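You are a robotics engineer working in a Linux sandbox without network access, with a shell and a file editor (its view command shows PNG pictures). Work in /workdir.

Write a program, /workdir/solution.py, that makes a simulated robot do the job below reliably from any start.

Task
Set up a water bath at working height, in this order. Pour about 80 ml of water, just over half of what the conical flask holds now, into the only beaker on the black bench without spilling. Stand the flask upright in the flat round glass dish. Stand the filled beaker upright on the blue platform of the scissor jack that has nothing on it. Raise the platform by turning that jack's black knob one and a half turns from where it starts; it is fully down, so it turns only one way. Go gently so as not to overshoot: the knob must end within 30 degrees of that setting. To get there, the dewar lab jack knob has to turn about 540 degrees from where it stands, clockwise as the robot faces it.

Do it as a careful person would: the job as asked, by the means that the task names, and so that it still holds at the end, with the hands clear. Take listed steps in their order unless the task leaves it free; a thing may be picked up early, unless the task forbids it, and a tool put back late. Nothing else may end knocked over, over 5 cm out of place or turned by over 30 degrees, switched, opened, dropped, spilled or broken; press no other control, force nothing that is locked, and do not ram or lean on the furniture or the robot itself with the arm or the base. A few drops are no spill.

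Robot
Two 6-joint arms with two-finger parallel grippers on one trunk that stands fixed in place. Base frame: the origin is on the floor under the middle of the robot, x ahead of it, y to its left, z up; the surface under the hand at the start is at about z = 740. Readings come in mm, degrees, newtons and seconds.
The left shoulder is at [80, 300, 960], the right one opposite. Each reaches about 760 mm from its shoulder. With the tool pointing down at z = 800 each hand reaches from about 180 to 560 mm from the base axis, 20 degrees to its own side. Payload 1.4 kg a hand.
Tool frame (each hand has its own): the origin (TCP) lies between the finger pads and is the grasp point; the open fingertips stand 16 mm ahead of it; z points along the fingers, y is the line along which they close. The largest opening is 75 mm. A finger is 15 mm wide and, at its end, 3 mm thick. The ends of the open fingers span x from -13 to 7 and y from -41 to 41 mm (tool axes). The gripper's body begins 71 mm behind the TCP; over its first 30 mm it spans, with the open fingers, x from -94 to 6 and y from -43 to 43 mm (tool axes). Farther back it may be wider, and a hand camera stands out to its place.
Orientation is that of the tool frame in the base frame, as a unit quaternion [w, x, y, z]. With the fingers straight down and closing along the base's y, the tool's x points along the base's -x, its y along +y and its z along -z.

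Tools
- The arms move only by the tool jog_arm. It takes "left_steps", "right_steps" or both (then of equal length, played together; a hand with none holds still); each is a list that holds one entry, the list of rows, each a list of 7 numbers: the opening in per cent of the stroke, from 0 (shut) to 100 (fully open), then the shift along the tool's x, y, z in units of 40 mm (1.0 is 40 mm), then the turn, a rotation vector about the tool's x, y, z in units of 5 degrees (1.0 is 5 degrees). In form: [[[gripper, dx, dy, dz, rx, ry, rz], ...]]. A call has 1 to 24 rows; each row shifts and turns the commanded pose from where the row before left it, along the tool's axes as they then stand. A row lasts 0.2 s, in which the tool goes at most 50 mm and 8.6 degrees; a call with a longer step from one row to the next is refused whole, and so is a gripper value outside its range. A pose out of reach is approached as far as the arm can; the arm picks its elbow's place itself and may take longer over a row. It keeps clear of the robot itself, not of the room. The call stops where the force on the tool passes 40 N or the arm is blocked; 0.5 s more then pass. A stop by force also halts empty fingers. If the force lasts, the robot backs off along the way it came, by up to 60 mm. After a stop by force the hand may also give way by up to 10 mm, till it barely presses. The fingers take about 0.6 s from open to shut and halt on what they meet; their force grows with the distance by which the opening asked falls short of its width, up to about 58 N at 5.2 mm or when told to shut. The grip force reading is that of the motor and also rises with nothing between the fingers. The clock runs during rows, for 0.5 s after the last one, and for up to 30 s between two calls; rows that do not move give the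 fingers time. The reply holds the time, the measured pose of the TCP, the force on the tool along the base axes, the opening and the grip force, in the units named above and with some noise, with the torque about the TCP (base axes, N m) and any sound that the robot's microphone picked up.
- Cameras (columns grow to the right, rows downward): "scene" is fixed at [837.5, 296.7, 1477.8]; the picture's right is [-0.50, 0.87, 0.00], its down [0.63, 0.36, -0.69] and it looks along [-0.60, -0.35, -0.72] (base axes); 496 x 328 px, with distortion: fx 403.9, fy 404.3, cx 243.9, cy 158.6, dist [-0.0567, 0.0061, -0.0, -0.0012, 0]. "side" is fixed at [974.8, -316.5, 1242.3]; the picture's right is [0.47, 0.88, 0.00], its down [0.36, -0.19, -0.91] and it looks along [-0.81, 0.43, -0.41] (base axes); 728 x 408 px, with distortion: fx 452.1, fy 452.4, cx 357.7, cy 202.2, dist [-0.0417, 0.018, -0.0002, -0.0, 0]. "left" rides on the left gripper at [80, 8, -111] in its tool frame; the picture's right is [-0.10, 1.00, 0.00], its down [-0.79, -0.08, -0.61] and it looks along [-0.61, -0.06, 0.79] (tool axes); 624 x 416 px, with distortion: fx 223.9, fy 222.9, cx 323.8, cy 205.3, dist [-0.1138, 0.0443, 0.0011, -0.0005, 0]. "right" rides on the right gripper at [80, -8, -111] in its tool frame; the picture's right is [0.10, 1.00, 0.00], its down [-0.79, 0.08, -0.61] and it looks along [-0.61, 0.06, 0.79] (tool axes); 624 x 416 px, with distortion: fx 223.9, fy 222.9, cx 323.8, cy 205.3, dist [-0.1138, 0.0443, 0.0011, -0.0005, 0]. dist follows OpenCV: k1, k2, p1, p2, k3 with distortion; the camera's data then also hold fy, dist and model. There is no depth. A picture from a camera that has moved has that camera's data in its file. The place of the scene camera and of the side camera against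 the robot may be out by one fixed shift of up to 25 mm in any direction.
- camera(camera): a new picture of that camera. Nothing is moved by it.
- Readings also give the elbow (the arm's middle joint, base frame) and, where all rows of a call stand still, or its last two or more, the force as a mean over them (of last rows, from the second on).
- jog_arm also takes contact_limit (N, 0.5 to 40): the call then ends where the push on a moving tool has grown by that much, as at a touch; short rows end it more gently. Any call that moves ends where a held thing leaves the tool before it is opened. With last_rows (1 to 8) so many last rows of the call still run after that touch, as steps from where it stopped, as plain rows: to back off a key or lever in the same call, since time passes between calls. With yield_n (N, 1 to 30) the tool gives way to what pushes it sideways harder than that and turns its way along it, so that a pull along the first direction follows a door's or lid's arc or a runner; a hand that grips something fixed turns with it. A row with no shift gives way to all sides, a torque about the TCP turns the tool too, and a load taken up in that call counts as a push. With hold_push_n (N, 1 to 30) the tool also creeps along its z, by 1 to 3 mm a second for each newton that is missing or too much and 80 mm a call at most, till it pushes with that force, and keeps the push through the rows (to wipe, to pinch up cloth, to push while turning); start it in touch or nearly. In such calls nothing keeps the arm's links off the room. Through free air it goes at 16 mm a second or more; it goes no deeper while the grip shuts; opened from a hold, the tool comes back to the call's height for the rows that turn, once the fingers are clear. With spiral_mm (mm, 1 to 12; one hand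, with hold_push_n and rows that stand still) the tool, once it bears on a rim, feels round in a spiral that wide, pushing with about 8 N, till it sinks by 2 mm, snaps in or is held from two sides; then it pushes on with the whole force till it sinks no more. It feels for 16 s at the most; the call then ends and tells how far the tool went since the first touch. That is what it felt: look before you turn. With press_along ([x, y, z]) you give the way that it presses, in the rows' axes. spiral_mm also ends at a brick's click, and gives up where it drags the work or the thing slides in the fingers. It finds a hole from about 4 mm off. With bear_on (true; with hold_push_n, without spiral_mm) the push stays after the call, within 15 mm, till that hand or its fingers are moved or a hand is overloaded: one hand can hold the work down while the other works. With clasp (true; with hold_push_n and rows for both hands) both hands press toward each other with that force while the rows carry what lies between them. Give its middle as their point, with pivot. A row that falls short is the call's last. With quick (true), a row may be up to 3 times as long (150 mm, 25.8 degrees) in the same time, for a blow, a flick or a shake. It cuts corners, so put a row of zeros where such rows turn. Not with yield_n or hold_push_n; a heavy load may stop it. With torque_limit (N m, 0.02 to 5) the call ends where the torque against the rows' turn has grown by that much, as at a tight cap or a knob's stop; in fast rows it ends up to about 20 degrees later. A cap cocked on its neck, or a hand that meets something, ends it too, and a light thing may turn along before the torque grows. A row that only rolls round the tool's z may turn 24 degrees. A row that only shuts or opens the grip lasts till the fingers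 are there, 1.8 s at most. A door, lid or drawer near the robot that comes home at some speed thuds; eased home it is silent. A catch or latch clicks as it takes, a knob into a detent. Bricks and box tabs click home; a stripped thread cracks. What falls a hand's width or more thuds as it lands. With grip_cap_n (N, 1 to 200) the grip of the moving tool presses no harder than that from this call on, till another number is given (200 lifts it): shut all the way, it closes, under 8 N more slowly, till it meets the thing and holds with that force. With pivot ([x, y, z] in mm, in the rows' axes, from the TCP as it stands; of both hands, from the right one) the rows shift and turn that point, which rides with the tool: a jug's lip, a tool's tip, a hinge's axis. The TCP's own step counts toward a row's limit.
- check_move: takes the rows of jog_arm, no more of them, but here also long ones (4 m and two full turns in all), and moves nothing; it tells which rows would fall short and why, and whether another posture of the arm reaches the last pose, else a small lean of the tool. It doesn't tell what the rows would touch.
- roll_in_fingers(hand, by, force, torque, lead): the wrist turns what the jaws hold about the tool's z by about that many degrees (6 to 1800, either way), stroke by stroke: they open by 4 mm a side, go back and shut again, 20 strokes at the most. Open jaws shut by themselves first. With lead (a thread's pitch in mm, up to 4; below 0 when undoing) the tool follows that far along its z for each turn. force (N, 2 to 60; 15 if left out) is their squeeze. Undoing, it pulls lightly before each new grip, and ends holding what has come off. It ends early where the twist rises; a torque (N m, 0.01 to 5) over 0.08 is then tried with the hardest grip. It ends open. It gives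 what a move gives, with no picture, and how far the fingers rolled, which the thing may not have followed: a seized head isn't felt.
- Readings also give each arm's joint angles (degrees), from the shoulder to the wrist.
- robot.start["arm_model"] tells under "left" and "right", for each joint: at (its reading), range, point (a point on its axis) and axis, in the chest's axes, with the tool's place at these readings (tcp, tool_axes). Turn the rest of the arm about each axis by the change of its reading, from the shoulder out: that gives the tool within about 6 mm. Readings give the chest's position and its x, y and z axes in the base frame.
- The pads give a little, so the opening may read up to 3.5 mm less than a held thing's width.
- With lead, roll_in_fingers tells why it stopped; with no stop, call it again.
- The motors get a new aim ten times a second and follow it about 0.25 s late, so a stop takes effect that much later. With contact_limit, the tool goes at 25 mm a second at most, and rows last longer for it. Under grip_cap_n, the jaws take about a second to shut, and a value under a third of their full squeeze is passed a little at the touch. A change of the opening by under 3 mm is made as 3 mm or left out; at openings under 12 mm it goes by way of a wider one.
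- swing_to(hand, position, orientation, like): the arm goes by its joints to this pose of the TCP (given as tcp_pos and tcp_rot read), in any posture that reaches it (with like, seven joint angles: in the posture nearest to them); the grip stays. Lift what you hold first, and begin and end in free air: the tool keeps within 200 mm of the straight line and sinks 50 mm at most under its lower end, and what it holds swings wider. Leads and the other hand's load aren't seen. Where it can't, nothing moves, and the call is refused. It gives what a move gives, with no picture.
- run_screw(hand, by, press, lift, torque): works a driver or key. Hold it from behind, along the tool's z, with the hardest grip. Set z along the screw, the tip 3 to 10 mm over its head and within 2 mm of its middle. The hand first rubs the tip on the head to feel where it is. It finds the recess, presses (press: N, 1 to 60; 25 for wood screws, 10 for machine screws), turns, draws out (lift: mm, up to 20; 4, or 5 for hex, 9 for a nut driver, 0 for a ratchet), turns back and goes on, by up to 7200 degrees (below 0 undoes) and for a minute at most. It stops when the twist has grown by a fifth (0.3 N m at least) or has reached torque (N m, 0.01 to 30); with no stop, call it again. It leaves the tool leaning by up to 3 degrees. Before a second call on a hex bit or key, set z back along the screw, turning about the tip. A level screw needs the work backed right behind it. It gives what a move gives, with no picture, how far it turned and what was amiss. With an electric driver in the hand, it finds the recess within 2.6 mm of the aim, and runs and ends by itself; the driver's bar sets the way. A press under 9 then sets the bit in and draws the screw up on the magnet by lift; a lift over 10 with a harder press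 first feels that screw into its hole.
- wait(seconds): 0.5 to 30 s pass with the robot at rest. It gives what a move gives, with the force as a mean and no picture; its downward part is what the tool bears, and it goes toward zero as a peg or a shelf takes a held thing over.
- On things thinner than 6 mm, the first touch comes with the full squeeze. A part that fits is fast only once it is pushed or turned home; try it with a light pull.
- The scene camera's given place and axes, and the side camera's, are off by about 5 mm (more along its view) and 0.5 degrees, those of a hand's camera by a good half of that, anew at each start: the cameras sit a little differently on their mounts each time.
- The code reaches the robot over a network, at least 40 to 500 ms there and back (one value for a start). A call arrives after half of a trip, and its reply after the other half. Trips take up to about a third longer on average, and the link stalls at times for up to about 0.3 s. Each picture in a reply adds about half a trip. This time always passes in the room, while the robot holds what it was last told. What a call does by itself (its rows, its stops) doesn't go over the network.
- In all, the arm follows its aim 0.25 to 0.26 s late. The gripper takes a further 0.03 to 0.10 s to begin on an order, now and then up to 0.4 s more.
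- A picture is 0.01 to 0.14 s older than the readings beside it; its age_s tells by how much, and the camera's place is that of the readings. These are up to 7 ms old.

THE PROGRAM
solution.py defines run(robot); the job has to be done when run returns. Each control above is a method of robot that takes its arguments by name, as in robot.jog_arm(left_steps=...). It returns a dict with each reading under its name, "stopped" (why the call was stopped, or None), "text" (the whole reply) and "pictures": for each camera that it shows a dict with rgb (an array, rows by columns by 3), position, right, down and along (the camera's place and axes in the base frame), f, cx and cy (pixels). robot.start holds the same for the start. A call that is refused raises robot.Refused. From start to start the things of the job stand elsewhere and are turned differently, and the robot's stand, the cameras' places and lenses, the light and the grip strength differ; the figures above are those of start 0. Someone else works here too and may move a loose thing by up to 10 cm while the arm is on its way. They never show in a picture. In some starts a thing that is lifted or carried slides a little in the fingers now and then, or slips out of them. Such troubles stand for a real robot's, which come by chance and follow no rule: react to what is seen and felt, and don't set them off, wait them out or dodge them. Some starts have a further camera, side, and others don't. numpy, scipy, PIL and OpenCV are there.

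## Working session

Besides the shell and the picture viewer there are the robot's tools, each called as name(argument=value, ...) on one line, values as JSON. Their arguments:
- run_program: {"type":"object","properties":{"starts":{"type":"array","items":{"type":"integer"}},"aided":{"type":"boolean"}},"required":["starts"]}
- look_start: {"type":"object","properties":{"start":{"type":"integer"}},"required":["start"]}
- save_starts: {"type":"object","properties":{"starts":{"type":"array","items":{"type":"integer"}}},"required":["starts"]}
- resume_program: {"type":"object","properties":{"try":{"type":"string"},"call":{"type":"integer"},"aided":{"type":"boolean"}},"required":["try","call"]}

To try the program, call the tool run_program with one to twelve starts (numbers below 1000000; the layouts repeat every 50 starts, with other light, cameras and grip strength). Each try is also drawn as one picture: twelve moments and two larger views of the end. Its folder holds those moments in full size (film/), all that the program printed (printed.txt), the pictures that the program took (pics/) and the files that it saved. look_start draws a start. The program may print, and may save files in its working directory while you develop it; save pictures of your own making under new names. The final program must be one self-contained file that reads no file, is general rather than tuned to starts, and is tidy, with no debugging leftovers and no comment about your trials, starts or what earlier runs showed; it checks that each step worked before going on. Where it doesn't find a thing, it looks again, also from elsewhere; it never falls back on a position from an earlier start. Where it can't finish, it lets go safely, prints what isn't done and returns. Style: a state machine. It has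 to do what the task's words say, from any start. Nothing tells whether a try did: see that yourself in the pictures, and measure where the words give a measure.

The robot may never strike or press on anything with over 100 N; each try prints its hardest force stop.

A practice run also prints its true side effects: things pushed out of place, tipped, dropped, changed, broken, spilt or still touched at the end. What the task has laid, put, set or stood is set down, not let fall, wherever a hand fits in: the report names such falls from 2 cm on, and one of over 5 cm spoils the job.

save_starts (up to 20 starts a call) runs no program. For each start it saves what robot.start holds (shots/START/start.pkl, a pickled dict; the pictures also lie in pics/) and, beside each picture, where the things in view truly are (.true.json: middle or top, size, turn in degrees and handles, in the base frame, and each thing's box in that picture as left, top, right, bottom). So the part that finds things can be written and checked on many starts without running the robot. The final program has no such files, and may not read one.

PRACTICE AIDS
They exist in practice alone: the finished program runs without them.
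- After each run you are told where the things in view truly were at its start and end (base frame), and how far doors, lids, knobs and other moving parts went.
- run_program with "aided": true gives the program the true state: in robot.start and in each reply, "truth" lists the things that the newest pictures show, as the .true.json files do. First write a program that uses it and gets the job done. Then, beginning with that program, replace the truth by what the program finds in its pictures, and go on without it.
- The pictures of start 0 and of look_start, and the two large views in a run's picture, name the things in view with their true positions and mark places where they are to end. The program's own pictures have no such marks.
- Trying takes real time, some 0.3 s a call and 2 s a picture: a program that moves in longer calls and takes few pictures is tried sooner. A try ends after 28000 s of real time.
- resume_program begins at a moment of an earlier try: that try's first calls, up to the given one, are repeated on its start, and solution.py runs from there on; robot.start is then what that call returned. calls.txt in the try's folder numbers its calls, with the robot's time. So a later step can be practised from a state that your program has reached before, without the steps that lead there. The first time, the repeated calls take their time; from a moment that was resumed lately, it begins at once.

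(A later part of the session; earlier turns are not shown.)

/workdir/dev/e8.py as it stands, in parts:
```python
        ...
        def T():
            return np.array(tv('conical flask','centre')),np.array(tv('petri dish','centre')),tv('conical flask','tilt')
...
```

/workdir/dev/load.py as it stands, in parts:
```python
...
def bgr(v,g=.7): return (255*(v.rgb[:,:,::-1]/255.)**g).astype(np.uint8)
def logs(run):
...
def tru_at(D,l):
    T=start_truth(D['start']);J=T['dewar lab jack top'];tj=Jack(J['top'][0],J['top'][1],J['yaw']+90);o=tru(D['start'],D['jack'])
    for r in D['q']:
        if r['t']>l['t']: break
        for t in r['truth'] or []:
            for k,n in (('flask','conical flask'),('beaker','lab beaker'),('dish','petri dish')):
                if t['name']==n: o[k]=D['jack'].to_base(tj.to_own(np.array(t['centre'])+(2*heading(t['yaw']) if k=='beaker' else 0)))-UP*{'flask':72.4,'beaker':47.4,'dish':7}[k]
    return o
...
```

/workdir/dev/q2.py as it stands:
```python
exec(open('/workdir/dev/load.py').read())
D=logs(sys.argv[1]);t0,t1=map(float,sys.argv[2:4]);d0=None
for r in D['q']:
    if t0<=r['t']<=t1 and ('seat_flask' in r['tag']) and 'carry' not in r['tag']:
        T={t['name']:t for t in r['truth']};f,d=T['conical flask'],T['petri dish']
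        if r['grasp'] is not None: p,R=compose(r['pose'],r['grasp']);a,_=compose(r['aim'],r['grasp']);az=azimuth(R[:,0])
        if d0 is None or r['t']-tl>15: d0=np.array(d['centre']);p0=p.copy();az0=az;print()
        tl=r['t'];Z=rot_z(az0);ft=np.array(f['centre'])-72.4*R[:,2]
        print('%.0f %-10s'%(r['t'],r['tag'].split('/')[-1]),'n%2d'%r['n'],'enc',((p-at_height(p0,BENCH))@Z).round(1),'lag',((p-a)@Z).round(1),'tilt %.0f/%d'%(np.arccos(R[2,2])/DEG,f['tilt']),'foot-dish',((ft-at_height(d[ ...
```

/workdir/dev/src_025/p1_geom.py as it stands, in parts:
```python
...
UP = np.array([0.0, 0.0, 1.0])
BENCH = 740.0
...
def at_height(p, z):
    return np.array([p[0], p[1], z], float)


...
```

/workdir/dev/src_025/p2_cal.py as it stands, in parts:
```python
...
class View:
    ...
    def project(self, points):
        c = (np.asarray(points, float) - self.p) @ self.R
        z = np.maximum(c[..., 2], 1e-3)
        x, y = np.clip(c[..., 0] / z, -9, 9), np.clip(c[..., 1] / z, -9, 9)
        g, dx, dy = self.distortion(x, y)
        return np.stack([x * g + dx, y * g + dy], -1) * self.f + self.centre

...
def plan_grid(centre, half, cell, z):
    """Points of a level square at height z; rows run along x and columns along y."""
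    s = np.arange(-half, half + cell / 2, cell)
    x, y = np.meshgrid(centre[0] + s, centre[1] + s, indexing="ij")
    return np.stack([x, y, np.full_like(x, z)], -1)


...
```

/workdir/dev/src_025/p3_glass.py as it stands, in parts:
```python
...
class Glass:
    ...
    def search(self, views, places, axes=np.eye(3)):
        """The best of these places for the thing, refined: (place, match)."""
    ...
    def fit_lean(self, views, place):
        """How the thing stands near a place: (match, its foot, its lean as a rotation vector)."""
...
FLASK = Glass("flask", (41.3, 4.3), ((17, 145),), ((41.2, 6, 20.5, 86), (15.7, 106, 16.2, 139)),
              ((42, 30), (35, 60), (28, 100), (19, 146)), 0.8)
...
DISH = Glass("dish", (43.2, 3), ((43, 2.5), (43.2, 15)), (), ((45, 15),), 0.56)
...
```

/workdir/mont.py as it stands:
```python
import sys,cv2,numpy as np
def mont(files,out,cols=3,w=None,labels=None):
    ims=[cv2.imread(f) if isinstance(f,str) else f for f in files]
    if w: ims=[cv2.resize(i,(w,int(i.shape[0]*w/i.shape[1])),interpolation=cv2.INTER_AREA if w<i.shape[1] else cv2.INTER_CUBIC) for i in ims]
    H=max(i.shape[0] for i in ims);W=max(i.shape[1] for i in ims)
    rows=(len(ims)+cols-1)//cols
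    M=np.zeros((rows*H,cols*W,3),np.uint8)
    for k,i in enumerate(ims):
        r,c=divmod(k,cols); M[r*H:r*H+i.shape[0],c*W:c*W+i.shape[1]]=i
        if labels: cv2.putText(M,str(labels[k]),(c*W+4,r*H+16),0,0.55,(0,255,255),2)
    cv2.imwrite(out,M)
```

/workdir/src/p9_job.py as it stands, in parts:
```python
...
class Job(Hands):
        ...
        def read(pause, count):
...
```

```bash
cd /workdir && python3 dev/q2.py 027_start31 400 999 | grep -v "touch_down n 8\|n13" | cut -c1-130; python3 dev/q2.py 027_start2 0 400 | grep -v "touch_down n 8\|n13" | cut -c1-130; grep "LEAN\|check_flask" runs/027_start31/trace.txt
```

```text
418 touch_down n 2 enc [ 0.4 -1.1 18.1] lag [0.1 2.  1.6] tilt 0/1 foot-dish [ 4. -5. 17.] dish [0. 0.] 0 Fz 0
419 touch_down n 2 enc [ 0.1 -0.6 15.5] lag [-0.2  2.5  2. ] tilt 0/1 foot-dish [ 4. -5. 14.] dish [0. 0.] 0 Fz 2
420 touch_down n 2 enc [ 3.5  1.2 15.4] lag [3.2 4.3 4.9] tilt 1/1 foot-dish [ 7. -2. 14.] dish [0. 0.] 0 Fz 3
422 seat_flask n 8 enc [11.6  6.9 16. ] lag [10.7  4.1  7. ] tilt 2/1 foot-dish [15.  2. 15.] dish [0. 0.] 0 Fz -2
424 seat_flask n 8 enc [ 2.7  3.3 16. ] lag [7.8 8.9 7. ] tilt 2/1 foot-dish [ 5.  0. 15.] dish [0. 0.] 0 Fz 1
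427 seat_flask n 8 enc [14.   2.9 16.4] lag [8.7 9.4 7.4] tilt 2/2 foot-dish [15.  1. 15.] dish [ 2. -2.] 1 Fz -1
429 seat_flask n 8 enc [ 1.5  0.4 15.8] lag [9.6 4.  6.8] tilt 1/1 foot-dish [ 4. -2. 14.] dish [ 2. -2.] 0 Fz -2
431 seat_flask n 8 enc [-4.8 -2.9 16.8] lag [10.3 10.6  7.8] tilt 2/1 foot-dish [-1. -2. 15.] dish [-1. -4.] 0 Fz -1
434 seat_flask n 8 enc [ 5.8 -7.2 15.7] lag [8.8 7.4 6.7] tilt 2/0 foot-dish [11. -6. 14.] dish [-2. -5.] 0 Fz 0
436 seat_flask n 8 enc [ 3.  -0.4 16.2] lag [11.4  1.1  7.2] tilt 2/1 foot-dish [ 8. -1. 14.] dish [-2. -5.] 0 Fz -0
438 seat_flask n 8 enc [-9.5 -3.4 14.9] lag [ 7.9 10.8  5.9] tilt 2/0 foot-dish [ 1. -0. 13.] dish [-7. -7.] 0 Fz -2
441 seat_flask n 8 enc [  1.5 -10.3  13.9] lag [3.4 5.4 4.9] tilt 1/1 foot-dish [ 1.  1. 12.] dish [  3. -15.] 0 Fz -1
443 seat_flask n 8 enc [ 2.8  1.4 14.9] lag [ 9.  -0.6  5.9] tilt 1/2 foot-dish [ 1.  1. 13.] dish [ 5. -5.] 0 Fz -1
445 seat_flask n 8 enc [-8.2 -3.3 16. ] lag [ 9.  10.2  7. ] tilt 2/2 foot-dish [-2. -1. 14.] dish [-3. -6.] 0 Fz 1
448 seat_flask n 8 enc [ 5.1 -7.9 14.9] lag [3.3 7.4 5.9] tilt 1/7 foot-dish [ 7.  1. 14.] dish [ -2. -13.] 1 Fz 2
450 seat_flask n 8 enc [ 2.3  9.2 16. ] lag [7.8 5.  7. ] tilt 1/6 foot-dish [-2.  4. 14.] dish [5. 0.] 0 Fz -2
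452 seat_flask n 8 enc [-7.5 -4.4 18.2] lag [11.1  9.8  9.2] tilt 2/6 foot-dish [-13.  -8.  16.] dish [5. 0.] 0 Fz -0
454 seat_flask n 8 enc [ 14.4 -10.9  18.3] lag [10.6  5.4  9.3] tilt 2/6 foot-dish [  5. -15.  17.] dish [ 9. -0.] 6 Fz 4
457 seat_flask n 8 enc [ 3.2  0.3 17. ] lag [12.1  3.2  8. ] tilt 2/6 foot-dish [-6. -6. 15.] dish [10.  1.] 0 Fz -2
459 seat_flask n 8 enc [-3.6 -2.8 18. ] lag [12.3 10.   9. ] tilt 3/5 foot-dish [-13.  -7.  16.] dish [10.  1.] 0 Fz 0
461 seat_flask n 8 enc [ 6.  -3.1 17.2] lag [ 9.8 10.8  8.2] tilt 2/6 foot-dish [-3. -7. 16.] dish [ 9. -0.] 0 Fz 2
463 seat_flask n 6 enc [ 2.4 -4.1 17.8] lag [13.5  7.   8.8] tilt 2/5 foot-dish [-6. -8. 16.] dish [ 9. -0.] 0 Fz 0
464 let_go     n 2 enc [ 2.1 -4.  17.8] lag [-0.3  0.1 -0. ] tilt 2/5 foot-dish [-7. -8. 16.] dish [ 9. -0.] 0 Fz -2
466 let_go     n 2 enc [ 2.1 -4.  17.8] lag [-0.3  0.1 -0. ] tilt 2/0 foot-dish [-13.  -8.  14.] dish [ 9. -0.] 0 Fz -1

604 touch_down n 2 enc [-0.2  0.3 18.2] lag [1.6 2.9 1.7] tilt 0/1 foot-dish [-3. -5. 18.] dish [0. 0.] 0 Fz -1
606 touch_down n 2 enc [-0.  -0.1 15. ] lag [1.8 2.6 1.5] tilt 0/1 foot-dish [-3. -5. 15.] dish [0. 0.] 0 Fz -1
607 touch_down n 2 enc [ 0.7 -0.1 14.3] lag [2.5 2.6 3.8] tilt 0/1 foot-dish [-2. -5. 14.] dish [0. 0.] 0 Fz 2
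609 seat_flask n 8 enc [ 5.2  6.  13.9] lag [6.5 2.7 4.9] tilt 1/1 foot-dish [-2. -1. 14.] dish [4. 1.] 0 Fz 1
611 seat_flask n 8 enc [-1.1  2.5 14.7] lag [6.1 7.7 5.7] tilt 1/0 foot-dish [-5. -2. 14.] dish [ 1. -0.] 0 Fz -1
614 seat_flask n 8 enc [ 8.1 -1.3 14.5] lag [5.  4.8 5.5] tilt 1/1 foot-dish [ 0. -6. 14.] dish [4. 1.] 0 Fz -1
616 seat_flask n 8 enc [ 3.6  0.5 15. ] lag [10.6  1.2  6. ] tilt 1/1 foot-dish [-3. -6. 15.] dish [4. 1.] 0 Fz -2
618 seat_flask n 8 enc [-6.5 -1.9 15. ] lag [7.5 8.8 6. ] tilt 2/0 foot-dish [-13.  -8.  15.] dish [4. 1.] 0 Fz -3
620 seat_flask n 8 enc [ 4.2 -6.3 14.6] lag [6.1 5.5 5.6] tilt 1/1 foot-dish [ -3. -12.  14.] dish [4. 1.] 0 Fz -0
623 seat_flask n 8 enc [ 0.8  2.  15.2] lag [9.9 0.9 6.2] tilt 1/1 foot-dish [-6. -5. 15.] dish [4. 1.] 0 Fz -0
625 seat_flask n 8 enc [-9.7 -3.7 15.2] lag [8.3 7.9 6.2] tilt 2/0 foot-dish [-17.  -9.  15.] dish [4. 1.] 0 Fz -1
627 seat_flask n 8 enc [ 3.4 -8.1 14.4] lag [5.9 4.9 5.4] tilt 1/0 foot-dish [ -4. -13.  14.] dish [4. 1.] 0 Fz -0
630 seat_flask n 8 enc [-0.6  7.3 15. ] lag [8.3 3.6 6. ] tilt 1/1 foot-dish [-10.  -1.  15.] dish [6. 2.] 0 Fz -2
632 seat_flask n 8 enc [-12.6  -4.8  15.2] lag [7.2 7.1 6.2] tilt 2/0 foot-dish [-22. -11.  15.] dish [6. 2.] 0 Fz -2
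634 seat_flask n 8 enc [ 5.2 -9.4 14.9] lag [6.  4.1 5.9] tilt 1/1 foot-dish [ -9. -16.  15.] dish [11.  1.] 0 Fz -0
636 seat_flask n 8 enc [-0.1  9.9 15.1] lag [7.8 4.5 6.1] tilt 1/1 foot-dish [-15.   3.  15.] dish [11.  1.] 0 Fz -2
639 seat_flask n 8 enc [-12.6  -2.7  15.5] lag [ 8.2 10.4  6.5] tilt 2/1 foot-dish [-27.  -8.  15.] dish [11.  1.] 0 Fz 0
641 seat_flask n 8 enc [  8.5 -10.6  14.9] lag [6.8 4.4 5.9] tilt 1/1 foot-dish [ -6. -17.  15.] dish [11.  1.] 0 Fz -0
644 seat_flask n 8 enc [ 1.8  1.  15.2] lag [10.6  3.2  6.2] tilt 2/1 foot-dish [-13.  -6.  15.] dish [11.  1.] 0 Fz -2
646 seat_flask n 8 enc [-8.8 -3.4 14.9] lag [7.  8.7 5.9] tilt 2/0 foot-dish [-24.  -9.  15.] dish [11.  1.] 0 Fz -1
648 seat_flask n 8 enc [ 3.5 -8.2 14.6] lag [7.1 4.9 5.6] tilt 1/1 foot-dish [-12. -14.  14.] dish [11.  1.] 0 Fz -1
650 seat_flask n 6 enc [-2.3 -1.  16.3] lag [7.7 7.3 7.3] tilt 1/0 foot-dish [-17.  -7.  16.] dish [11.  1.] 0 Fz -4
651 let_go     n 3 enc [-5.3 -2.7 14.5] lag [-3.  -1.7 -1.8] tilt 1/1 foot-dish [-20.  -9.  15.] dish [11.  1.] 0 Fz -2
653 let_go     n 2 enc [-5.3 -2.7 14.5] lag [-3.  -1.7 -1.8] tilt 1/0 foot-dish [-21.  -9.  14.] dish [11.  1.] 0 Fz -1

118 touch_down n 2 enc [-0.1 -0.1 16. ] lag [-0.9  0.4 -0.5] tilt 0/0 foot-dish [-0.  5. 18.] dish [0. 0.] 0 Fz -0
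120 touch_down n 2 enc [ 0.7  0.1 12.8] lag [-0.2  0.6 -0.7] tilt 0/0 foot-dish [-0.  5. 14.] dish [0. 0.] 0 Fz -0
121 touch_down n 2 enc [ 1.7  0.2 12.4] lag [0.9 0.7 1.9] tilt 0/0 foot-dish [ 1.  5. 14.] dish [0. 0.] 0 Fz 2
122 touch_down n 2 enc [ 3.5 -0.2 12.4] lag [2.7 0.3 4.9] tilt 1/1 foot-dish [ 3.  5. 14.] dish [0. 0.] 1 Fz 2
125 seat_flask n 8 enc [12.7  0.8 14.3] lag [12.4 -4.7  8.3] tilt 2/4 foot-dish [ 8.  5. 16.] dish [2. 1.] 0 Fz -0
127 seat_flask n 8 enc [ 8.8 -1.3 12.9] lag [12.9  2.6  6.9] tilt 2/2 foot-dish [ 4.  4. 15.] dish [2. 1.] 0 Fz -1
130 seat_flask n 8 enc [11.5 -0.5 13.2] lag [5.3 2.5 7.2] tilt 1/4 foot-dish [ 6.  5. 15.] dish [2. 1.] 1 Fz 2
132 seat_flask n 8 enc [ 5.2  2.1 13.7] lag [15.2 -4.2  7.7] tilt 3/0 foot-dish [ 1.  6. 14.] dish [2. 1.] 0 Fz -1
135 seat_flask n 8 enc [-2.5  0.7 13.3] lag [12.6  5.4  7.3] tilt 2/1 foot-dish [-6.  7. 15.] dish [2. 1.] 0 Fz -0
137 seat_flask n 8 enc [ 5.4  1.9 12.8] lag [8.4 5.6 6.8] tilt 2/3 foot-dish [-0.  7. 15.] dish [3. 0.] 0 Fz -0
140 seat_flask n 8 enc [ 3.1  3.5 13.6] lag [15.2 -2.7  7.6] tilt 2/1 foot-dish [-2.  8. 14.] dish [3. 0.] 0 Fz -2
142 seat_flask n 8 enc [-5.5  0.7 13.5] lag [13.2  8.6  7.5] tilt 2/2 foot-dish [-8. 10. 15.] dish [ 1. -1.] 0 Fz -1
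145 seat_flask n 8 enc [ 3.4 -1.8 12.6] lag [6.5 4.8 6.6] tilt 1/5 foot-dish [ 0.  5. 14.] dish [ 1. -1.] 0 Fz 0
147 seat_flask n 8 enc [ 2.   1.4 14.4] lag [13.7 -5.5  8.4] tilt 2/4 foot-dish [-3.  6. 15.] dish [ 2. -0.] 0 Fz -1
150 seat_flask n 8 enc [-6.4 -5.1 13.8] lag [13.4  5.2  7.8] tilt 2/4 foot-dish [-11.   2.  15.] dish [ 2. -0.] 0 Fz -0
152 seat_flask n 8 enc [ 7.3 -6.8 10.9] lag [8.1 2.  4.9] tilt 1/5 foot-dish [ 4. -1. 12.] dish [ 1. -1.] 0 Fz -1
155 seat_flask n 8 enc [ 1.1  7.4 12.7] lag [13.1 -4.5  6.7] tilt 2/5 foot-dish [-2.  1. 14.] dish [-0. 11.] 0 Fz -1
157 seat_flask n 8 enc [-7.2 -0.9 14.7] lag [14.4  7.5  8.7] tilt 2/5 foot-dish [-11.  -7.  16.] dish [ 0. 13.] 0 Fz -2
160 seat_flask n 8 enc [ 8.1 -4.3 14. ] lag [7.2 2.3 8. ] tilt 1/11 foot-dish [ 1. -9. 16.] dish [ 2. 10.] 0 Fz 1
162 seat_flask n 8 enc [ 2.5  4.1 12.9] lag [13.8 -0.6  6.9] tilt 2/9 foot-dish [-5. -1. 14.] dish [ 2. 10.] 0 Fz -1
165 seat_flask n 8 enc [-3.7  1.3 13.7] lag [12.8  7.5  7.7] tilt 2/7 foot-dish [-9.  0. 15.] dish [1. 9.] 0 Fz -1
167 seat_flask n 8 enc [ 4.   2.1 12.3] lag [8.4 7.4 6.3] tilt 2/10 foot-dish [-2.  0. 14.] dish [0. 8.] 0 Fz 1
169 seat_flask n 6 enc [ 2.  -0.4 13. ] lag [12.9  4.9  7. ] tilt 2/10 foot-dish [-3.  1. 14.] dish [-1.  5.] 0 Fz -2
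171 let_go     n 3 enc [ 1.9  1.  12.6] lag [-0.1  1.4 -0.4] tilt 2/10 foot-dish [-3.  1. 14.] dish [-1.  5.] 0 Fz 0
172 let_go     n 2 enc [ 1.9  1.  12.6] lag [-0.1  1.4 -0.4] tilt 2/16 foot-dish [ 6.  0. 12.] dish [-1.  5.] 0 Fz -1

284 touch_down n 2 enc [-0.1 -0.2 16.1] lag [-1.2  2.1 -0.4] tilt 0/0 foot-dish [-9. -1. 16.] dish [0. 0.] 0 Fz -1
286 touch_down n 2 enc [ 0.5 -0.3 14.8] lag [-0.6  2.   1.3] tilt 0/0 foot-dish [-8.  0. 15.] dish [0. 0.] 0 Fz 1
287 touch_down n 2 enc [ 3.3 -0.4 14.5] lag [2.1 1.9 4. ] tilt 0/0 foot-dish [-6. -0. 15.] dish [0. 0.] 0 Fz 2
290 seat_flask n 8 enc [ 9.5  2.1 14.8] lag [ 8.9 -1.5  5.8] tilt 2/2 foot-dish [-1.  2. 14.] dish [0. 0.] 0 Fz -2
292 seat_flask n 8 enc [ 7.4 -1.  14.4] lag [11.2  4.8  5.4] tilt 2/2 foot-dish [-4.  0. 14.] dish [0. 1.] 0 Fz -2
295 seat_flask n 8 enc [11.1 -1.3 13.6] lag [4.5 3.6 4.6] tilt 1/3 foot-dish [-0. -2. 13.] dish [0. 1.] 0 Fz -1
297 seat_flask n 8 enc [ 2.3  3.  15.3] lag [9.9 0.6 6.3] tilt 2/2 foot-dish [-9.  2. 14.] dish [0. 1.] 0 Fz -1
300 seat_flask n 8 enc [-2.3 -1.3 15.1] lag [10.5  7.3  6.1] tilt 2/2 foot-dish [-13.   0.  15.] dish [0. 1.] 0 Fz -2
302 seat_flask n 8 enc [ 7.3 -4.6 15.2] lag [8.  2.9 6.2] tilt 1/3 foot-dish [-4. -6. 15.] dish [0. 1.] 0 Fz -3
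305 seat_flask n 8 enc [ 3.3  3.  15.5] lag [12.5 -0.   6.5] tilt 2/2 foot-dish [-7.  1. 14.] dish [0. 1.] 0 Fz -2
307 seat_flask n 8 enc [-4.2 -1.7 15.5] lag [11.5  9.3  6.5] tilt 2/2 foot-dish [-15.   0.  15.] dish [0. 1.] 0 Fz -2
310 seat_flask n 8 enc [ 7.3 -8.2 15.3] lag [7.5 1.5 6.3] tilt 1/3 foot-dish [-3. -9. 15.] dish [0. 0.] 0 Fz -1
312 seat_flask n 8 enc [ 0.5  5.1 15.6] lag [10.8  0.   6.6] tilt 2/2 foot-dish [-10.   4.  15.] dish [0. 1.] 0 Fz -2
315 seat_flask n 8 enc [-8.2 -3.6 15.8] lag [10.2  8.6  6.8] tilt 2/2 foot-dish [-19.  -2.  15.] dish [0. 1.] 0 Fz -1
317 seat_flask n 8 enc [  7.  -10.4  15.4] lag [6.4 0.2 6.4] tilt 1/3 foot-dish [ -7. -10.  15.] dish [ 3. -1.] 0 Fz -0
320 seat_flask n 8 enc [ 1.4  6.7 15.1] lag [10.5 -1.   6.1] tilt 2/2 foot-dish [-8. -0. 14.] dish [-1.  6.] 0 Fz -1
322 seat_flask n 8 enc [-8.6 -6.4 15.9] lag [10.   6.3  6.9] tilt 2/2 foot-dish [-18. -11.  15.] dish [-1.  6.] 0 Fz 0
325 seat_flask n 8 enc [  9. -11.  16.] lag [ 5.2 -0.2  7. ] tilt 1/3 foot-dish [ -3. -16.  16.] dish [2. 5.] 0 Fz 1
327 seat_flask n 8 enc [ 2.2  0.7 15.6] lag [10.2 -2.3  6.6] tilt 2/2 foot-dish [-11.  -5.  14.] dish [2. 5.] 0 Fz -2
330 seat_flask n 8 enc [-1.5 -1.7 15.7] lag [11.7  6.3  6.7] tilt 2/2 foot-dish [-15.  -4.  15.] dish [2. 5.] 0 Fz -1
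332 seat_flask n 8 enc [ 5.  -4.6 15.3] lag [6.1 2.4 6.3] tilt 1/3 foot-dish [-7. -9. 15.] dish [2. 5.] 0 Fz 0
334 seat_flask n 6 enc [ 3.9 -4.  15.9] lag [12.1  0.5  6.9] tilt 2/2 foot-dish [ -8. -10.  15.] dish [2. 5.] 0 Fz -1
336 let_go     n 3 enc [ 3.  -4.3 15.1] lag [-0.9 -0.3 -0.8] tilt 2/2 foot-dish [-9. -9. 15.] dish [2. 5.] 0 Fz -2
337 let_go     n 2 enc [ 3.  -4.3 15.1] lag [-0.9 -0.3 -0.8] tilt 2/14 foot-dish [ 7.  2. 11.] dish [2. 5.] 0 Fz -1
162 LEAN m 1.13 [220.62 -95.84 750.  ] [-3.  1.  0.] true 1
166 check_flask [] -> step_done 
323 LEAN m 1.10 [ 212.96 -101.03  750.  ] [-3.  4.  0.] true 2
328 check_flask [] -> step_done 
478 LEAN m 1.08 [ 214.57 -111.51  750.  ] [-1.  1.  0.] true 0
483 check_flask [] -> step_done 
666 LEAN m 1.07 [ 218.13 -107.19  750.  ] [-1.  1.  0.] true 0
671 check_flask [] -> step_done 
```

```bash
cd /workdir; cat > dev/tmp.py <<'E'
exec(open('/workdir/dev/load.py').read())
ims=[]
for run in '027_start31 027_start2 026_start31 026_start2 023_start2'.split():
    D=logs(run);L=[l for l in D['views'] if l['tag'].endswith('check_flask')]
    for a,b in zip(L[::2],L[1::2]):
        V=[a['v'],b['v']];T=tru_at(D,b);m,p,le=FLASK.fit_lean(V,at_height(T['dish']+(T['flask']-T['dish'])*.7,750))
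        G=plan_grid(p,60,3.,BENCH).reshape(-1,3);d,md=DISH.search(V,G);d2,m2=DISH.search(V,G[np.linalg.norm((G-p)[:,:2],axis=1)>20])
        tilt=[t['tilt'] for r in D['q'] if r['t']<=b['t'] for t in r['truth'] if t['name']=='conical flask'][-1]
        print(run,'true f-d',(T['flask']-T['dish']).round(),'tilt',tilt,'lean %.1f'%np.linalg.norm(le),'f-d',(p-d)[:2].round(),'%.2f'%md,'far',(p-d2)[:2].round(),'%.2f'%m2)
        if run=='027_start31':
          for v in V:
            u=v.project(T['dish']+20*UP).astype(int);im=cv2.copyMakeBorder(bgr(v,.6),80,80,80,80,0);ims.append(cv2.resize(im[u[1]+10:u[1]+150,u[0]+10:u[0]+150][::-1,::-1],None,fx=2.2,fy=2.2,interpolation=cv2.INTER_CUBIC))
cv2.imwrite('v/s.png',np.vstack([np.hstack(ims[i::2]) for i in (0,1)]))
E
python3 dev/tmp.py
```

```text
027_start31 true f-d [ 0.  0. 12.] tilt 1 lean 3.2 f-d [-3. -9.] 0.78 far [ -4. -13.] 0.50
027_start31 true f-d [ 1. -0. 12.] tilt 2 lean 2.8 f-d [-2. -8.] 0.79 far [13. -8.] 0.35
027_start31 true f-d [-11. -14.  14.] tilt 0 lean 1.4 f-d [-2. -7.] 0.73 far [ -5. -13.] 0.43
027_start31 true f-d [-17. -17.  14.] tilt 0 lean 1.4 f-d [-4. -6.] 0.76 far [ -5. -13.] 0.58
027_start2 true f-d [ 3. -0. 12.] tilt 16 lean 17.0 f-d [-15.  -2.] 0.68 far [-16.   2.] 0.66
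027_start2 true f-d [ 4.  4. 11.] tilt 14 lean 19.1 f-d [-10. -11.] 0.77 far [-10. -11.] 0.76
027_start2 true f-d [-0. -1. 12.] tilt 2 lean 1.0 f-d [ 3. -0.] 0.73 far [-13.  -4.] 0.35
027_start2 true f-d [-1.  0. 12.] tilt 2 lean 1.4 f-d [4. 0.] 0.71 far [-16.   2.] 0.33
026_start31 true f-d [ 0.  0. 12.] tilt 1 lean 1.4 f-d [2. 1.] 0.79 far [ -5. -13.] 0.44
026_start31 true f-d [-0. -4. 11.] tilt 8 lean 7.0 f-d [-3. -5.] 0.75 far [  0. -23.] 0.34
026_start31 true f-d [ 7.  3. 11.] tilt 12 lean 19.2 f-d [-6. -6.] 0.73 far [ -7. -16.] 0.71
026_start31 true f-d [-1.  0. 12.] tilt 4 lean 2.0 f-d [-5. -2.] 0.70 far [  0. -16.] 0.36
026_start31 true f-d [ 1.  8. 11.] tilt 13 lean 14.1 f-d [-6. -6.] 0.67 far [ -6. -16.] 0.55
026_start2 true f-d [ 0.  0. 12.] tilt 0 lean 2.0 f-d [ 0. -1.] 0.74 far [-13.  -4.] 0.44
026_start2 true f-d [-1. -1. 12.] tilt 2 lean 1.0 f-d [3. 2.] 0.72 far [-13.  -4.] 0.35
026_start2 true f-d [-2.  0. 12.] tilt 3 lean 2.0 f-d [ 4. -2.] 0.69 far [-13.  -4.] 0.37
026_start2 true f-d [-5. -1. 11.] tilt 8 lean 6.3 f-d [8. 1.] 0.72 far [-16.   2.] 0.28
026_start2 true f-d [-1. -1. 12.] tilt 6 lean 4.5 f-d [5. 4.] 0.70 far [-16.   4.] 0.25
023_start2 true f-d [ 0.  0. 12.] tilt 1 lean 1.4 f-d [2. 2.] 0.74 far [-13.  -4.] 0.36
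023_start2 true f-d [-4. -3. 11.] tilt 14 lean 13.0 f-d [13.  7.] 0.66 far [13.  7.] 0.66
023_start2 true f-d [-4.  1. 11.] tilt 9 lean 7.6 f-d [ 9. -3.] 0.71 far [13. -4.] 0.37
023_start2 true f-d [25. -5. 14.] tilt 0 lean 2.0 f-d [28. -5.] 0.69 far [28. -5.] 0.69
023_start2 true f-d [-2.  2. 12.] tilt 8 lean 8.1 f-d [ 5. -7.] 0.74 far [-13.  -5.] 0.41
```

View /workdir/v/s.png

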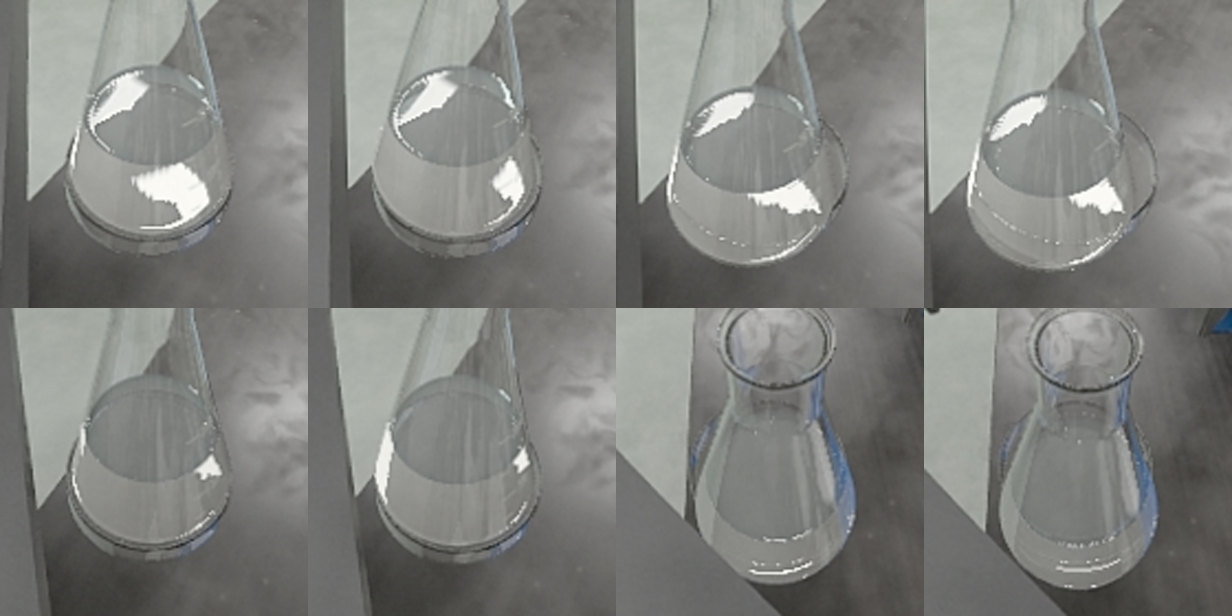

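```bash
cd /workdir; wc -l src/*.py; cat build.sh
```

```text
  166 src/p1_geom.py
  296 src/p2_cal.py
  141 src/p3_glass.py
   26 src/p4_knob.py
  166 src/p5_arm.py
  124 src/p6_plan.py
  247 src/p7_rig.py
  234 src/p8_hands.py
  450 src/p9_job.py
 1850 total
#!/bin/bash
# build.sh [experiment]   (no arg = final; 'log' = full job with logging)
cd /workdir
if [ -n "$1" ]; then cat src/p[1-9]*.py dev/devlib.py dev/trace.py dev/$1.py > solution.py; else cat src/p*.py > solution.py; fi
python3 -m py_compile solution.py
```

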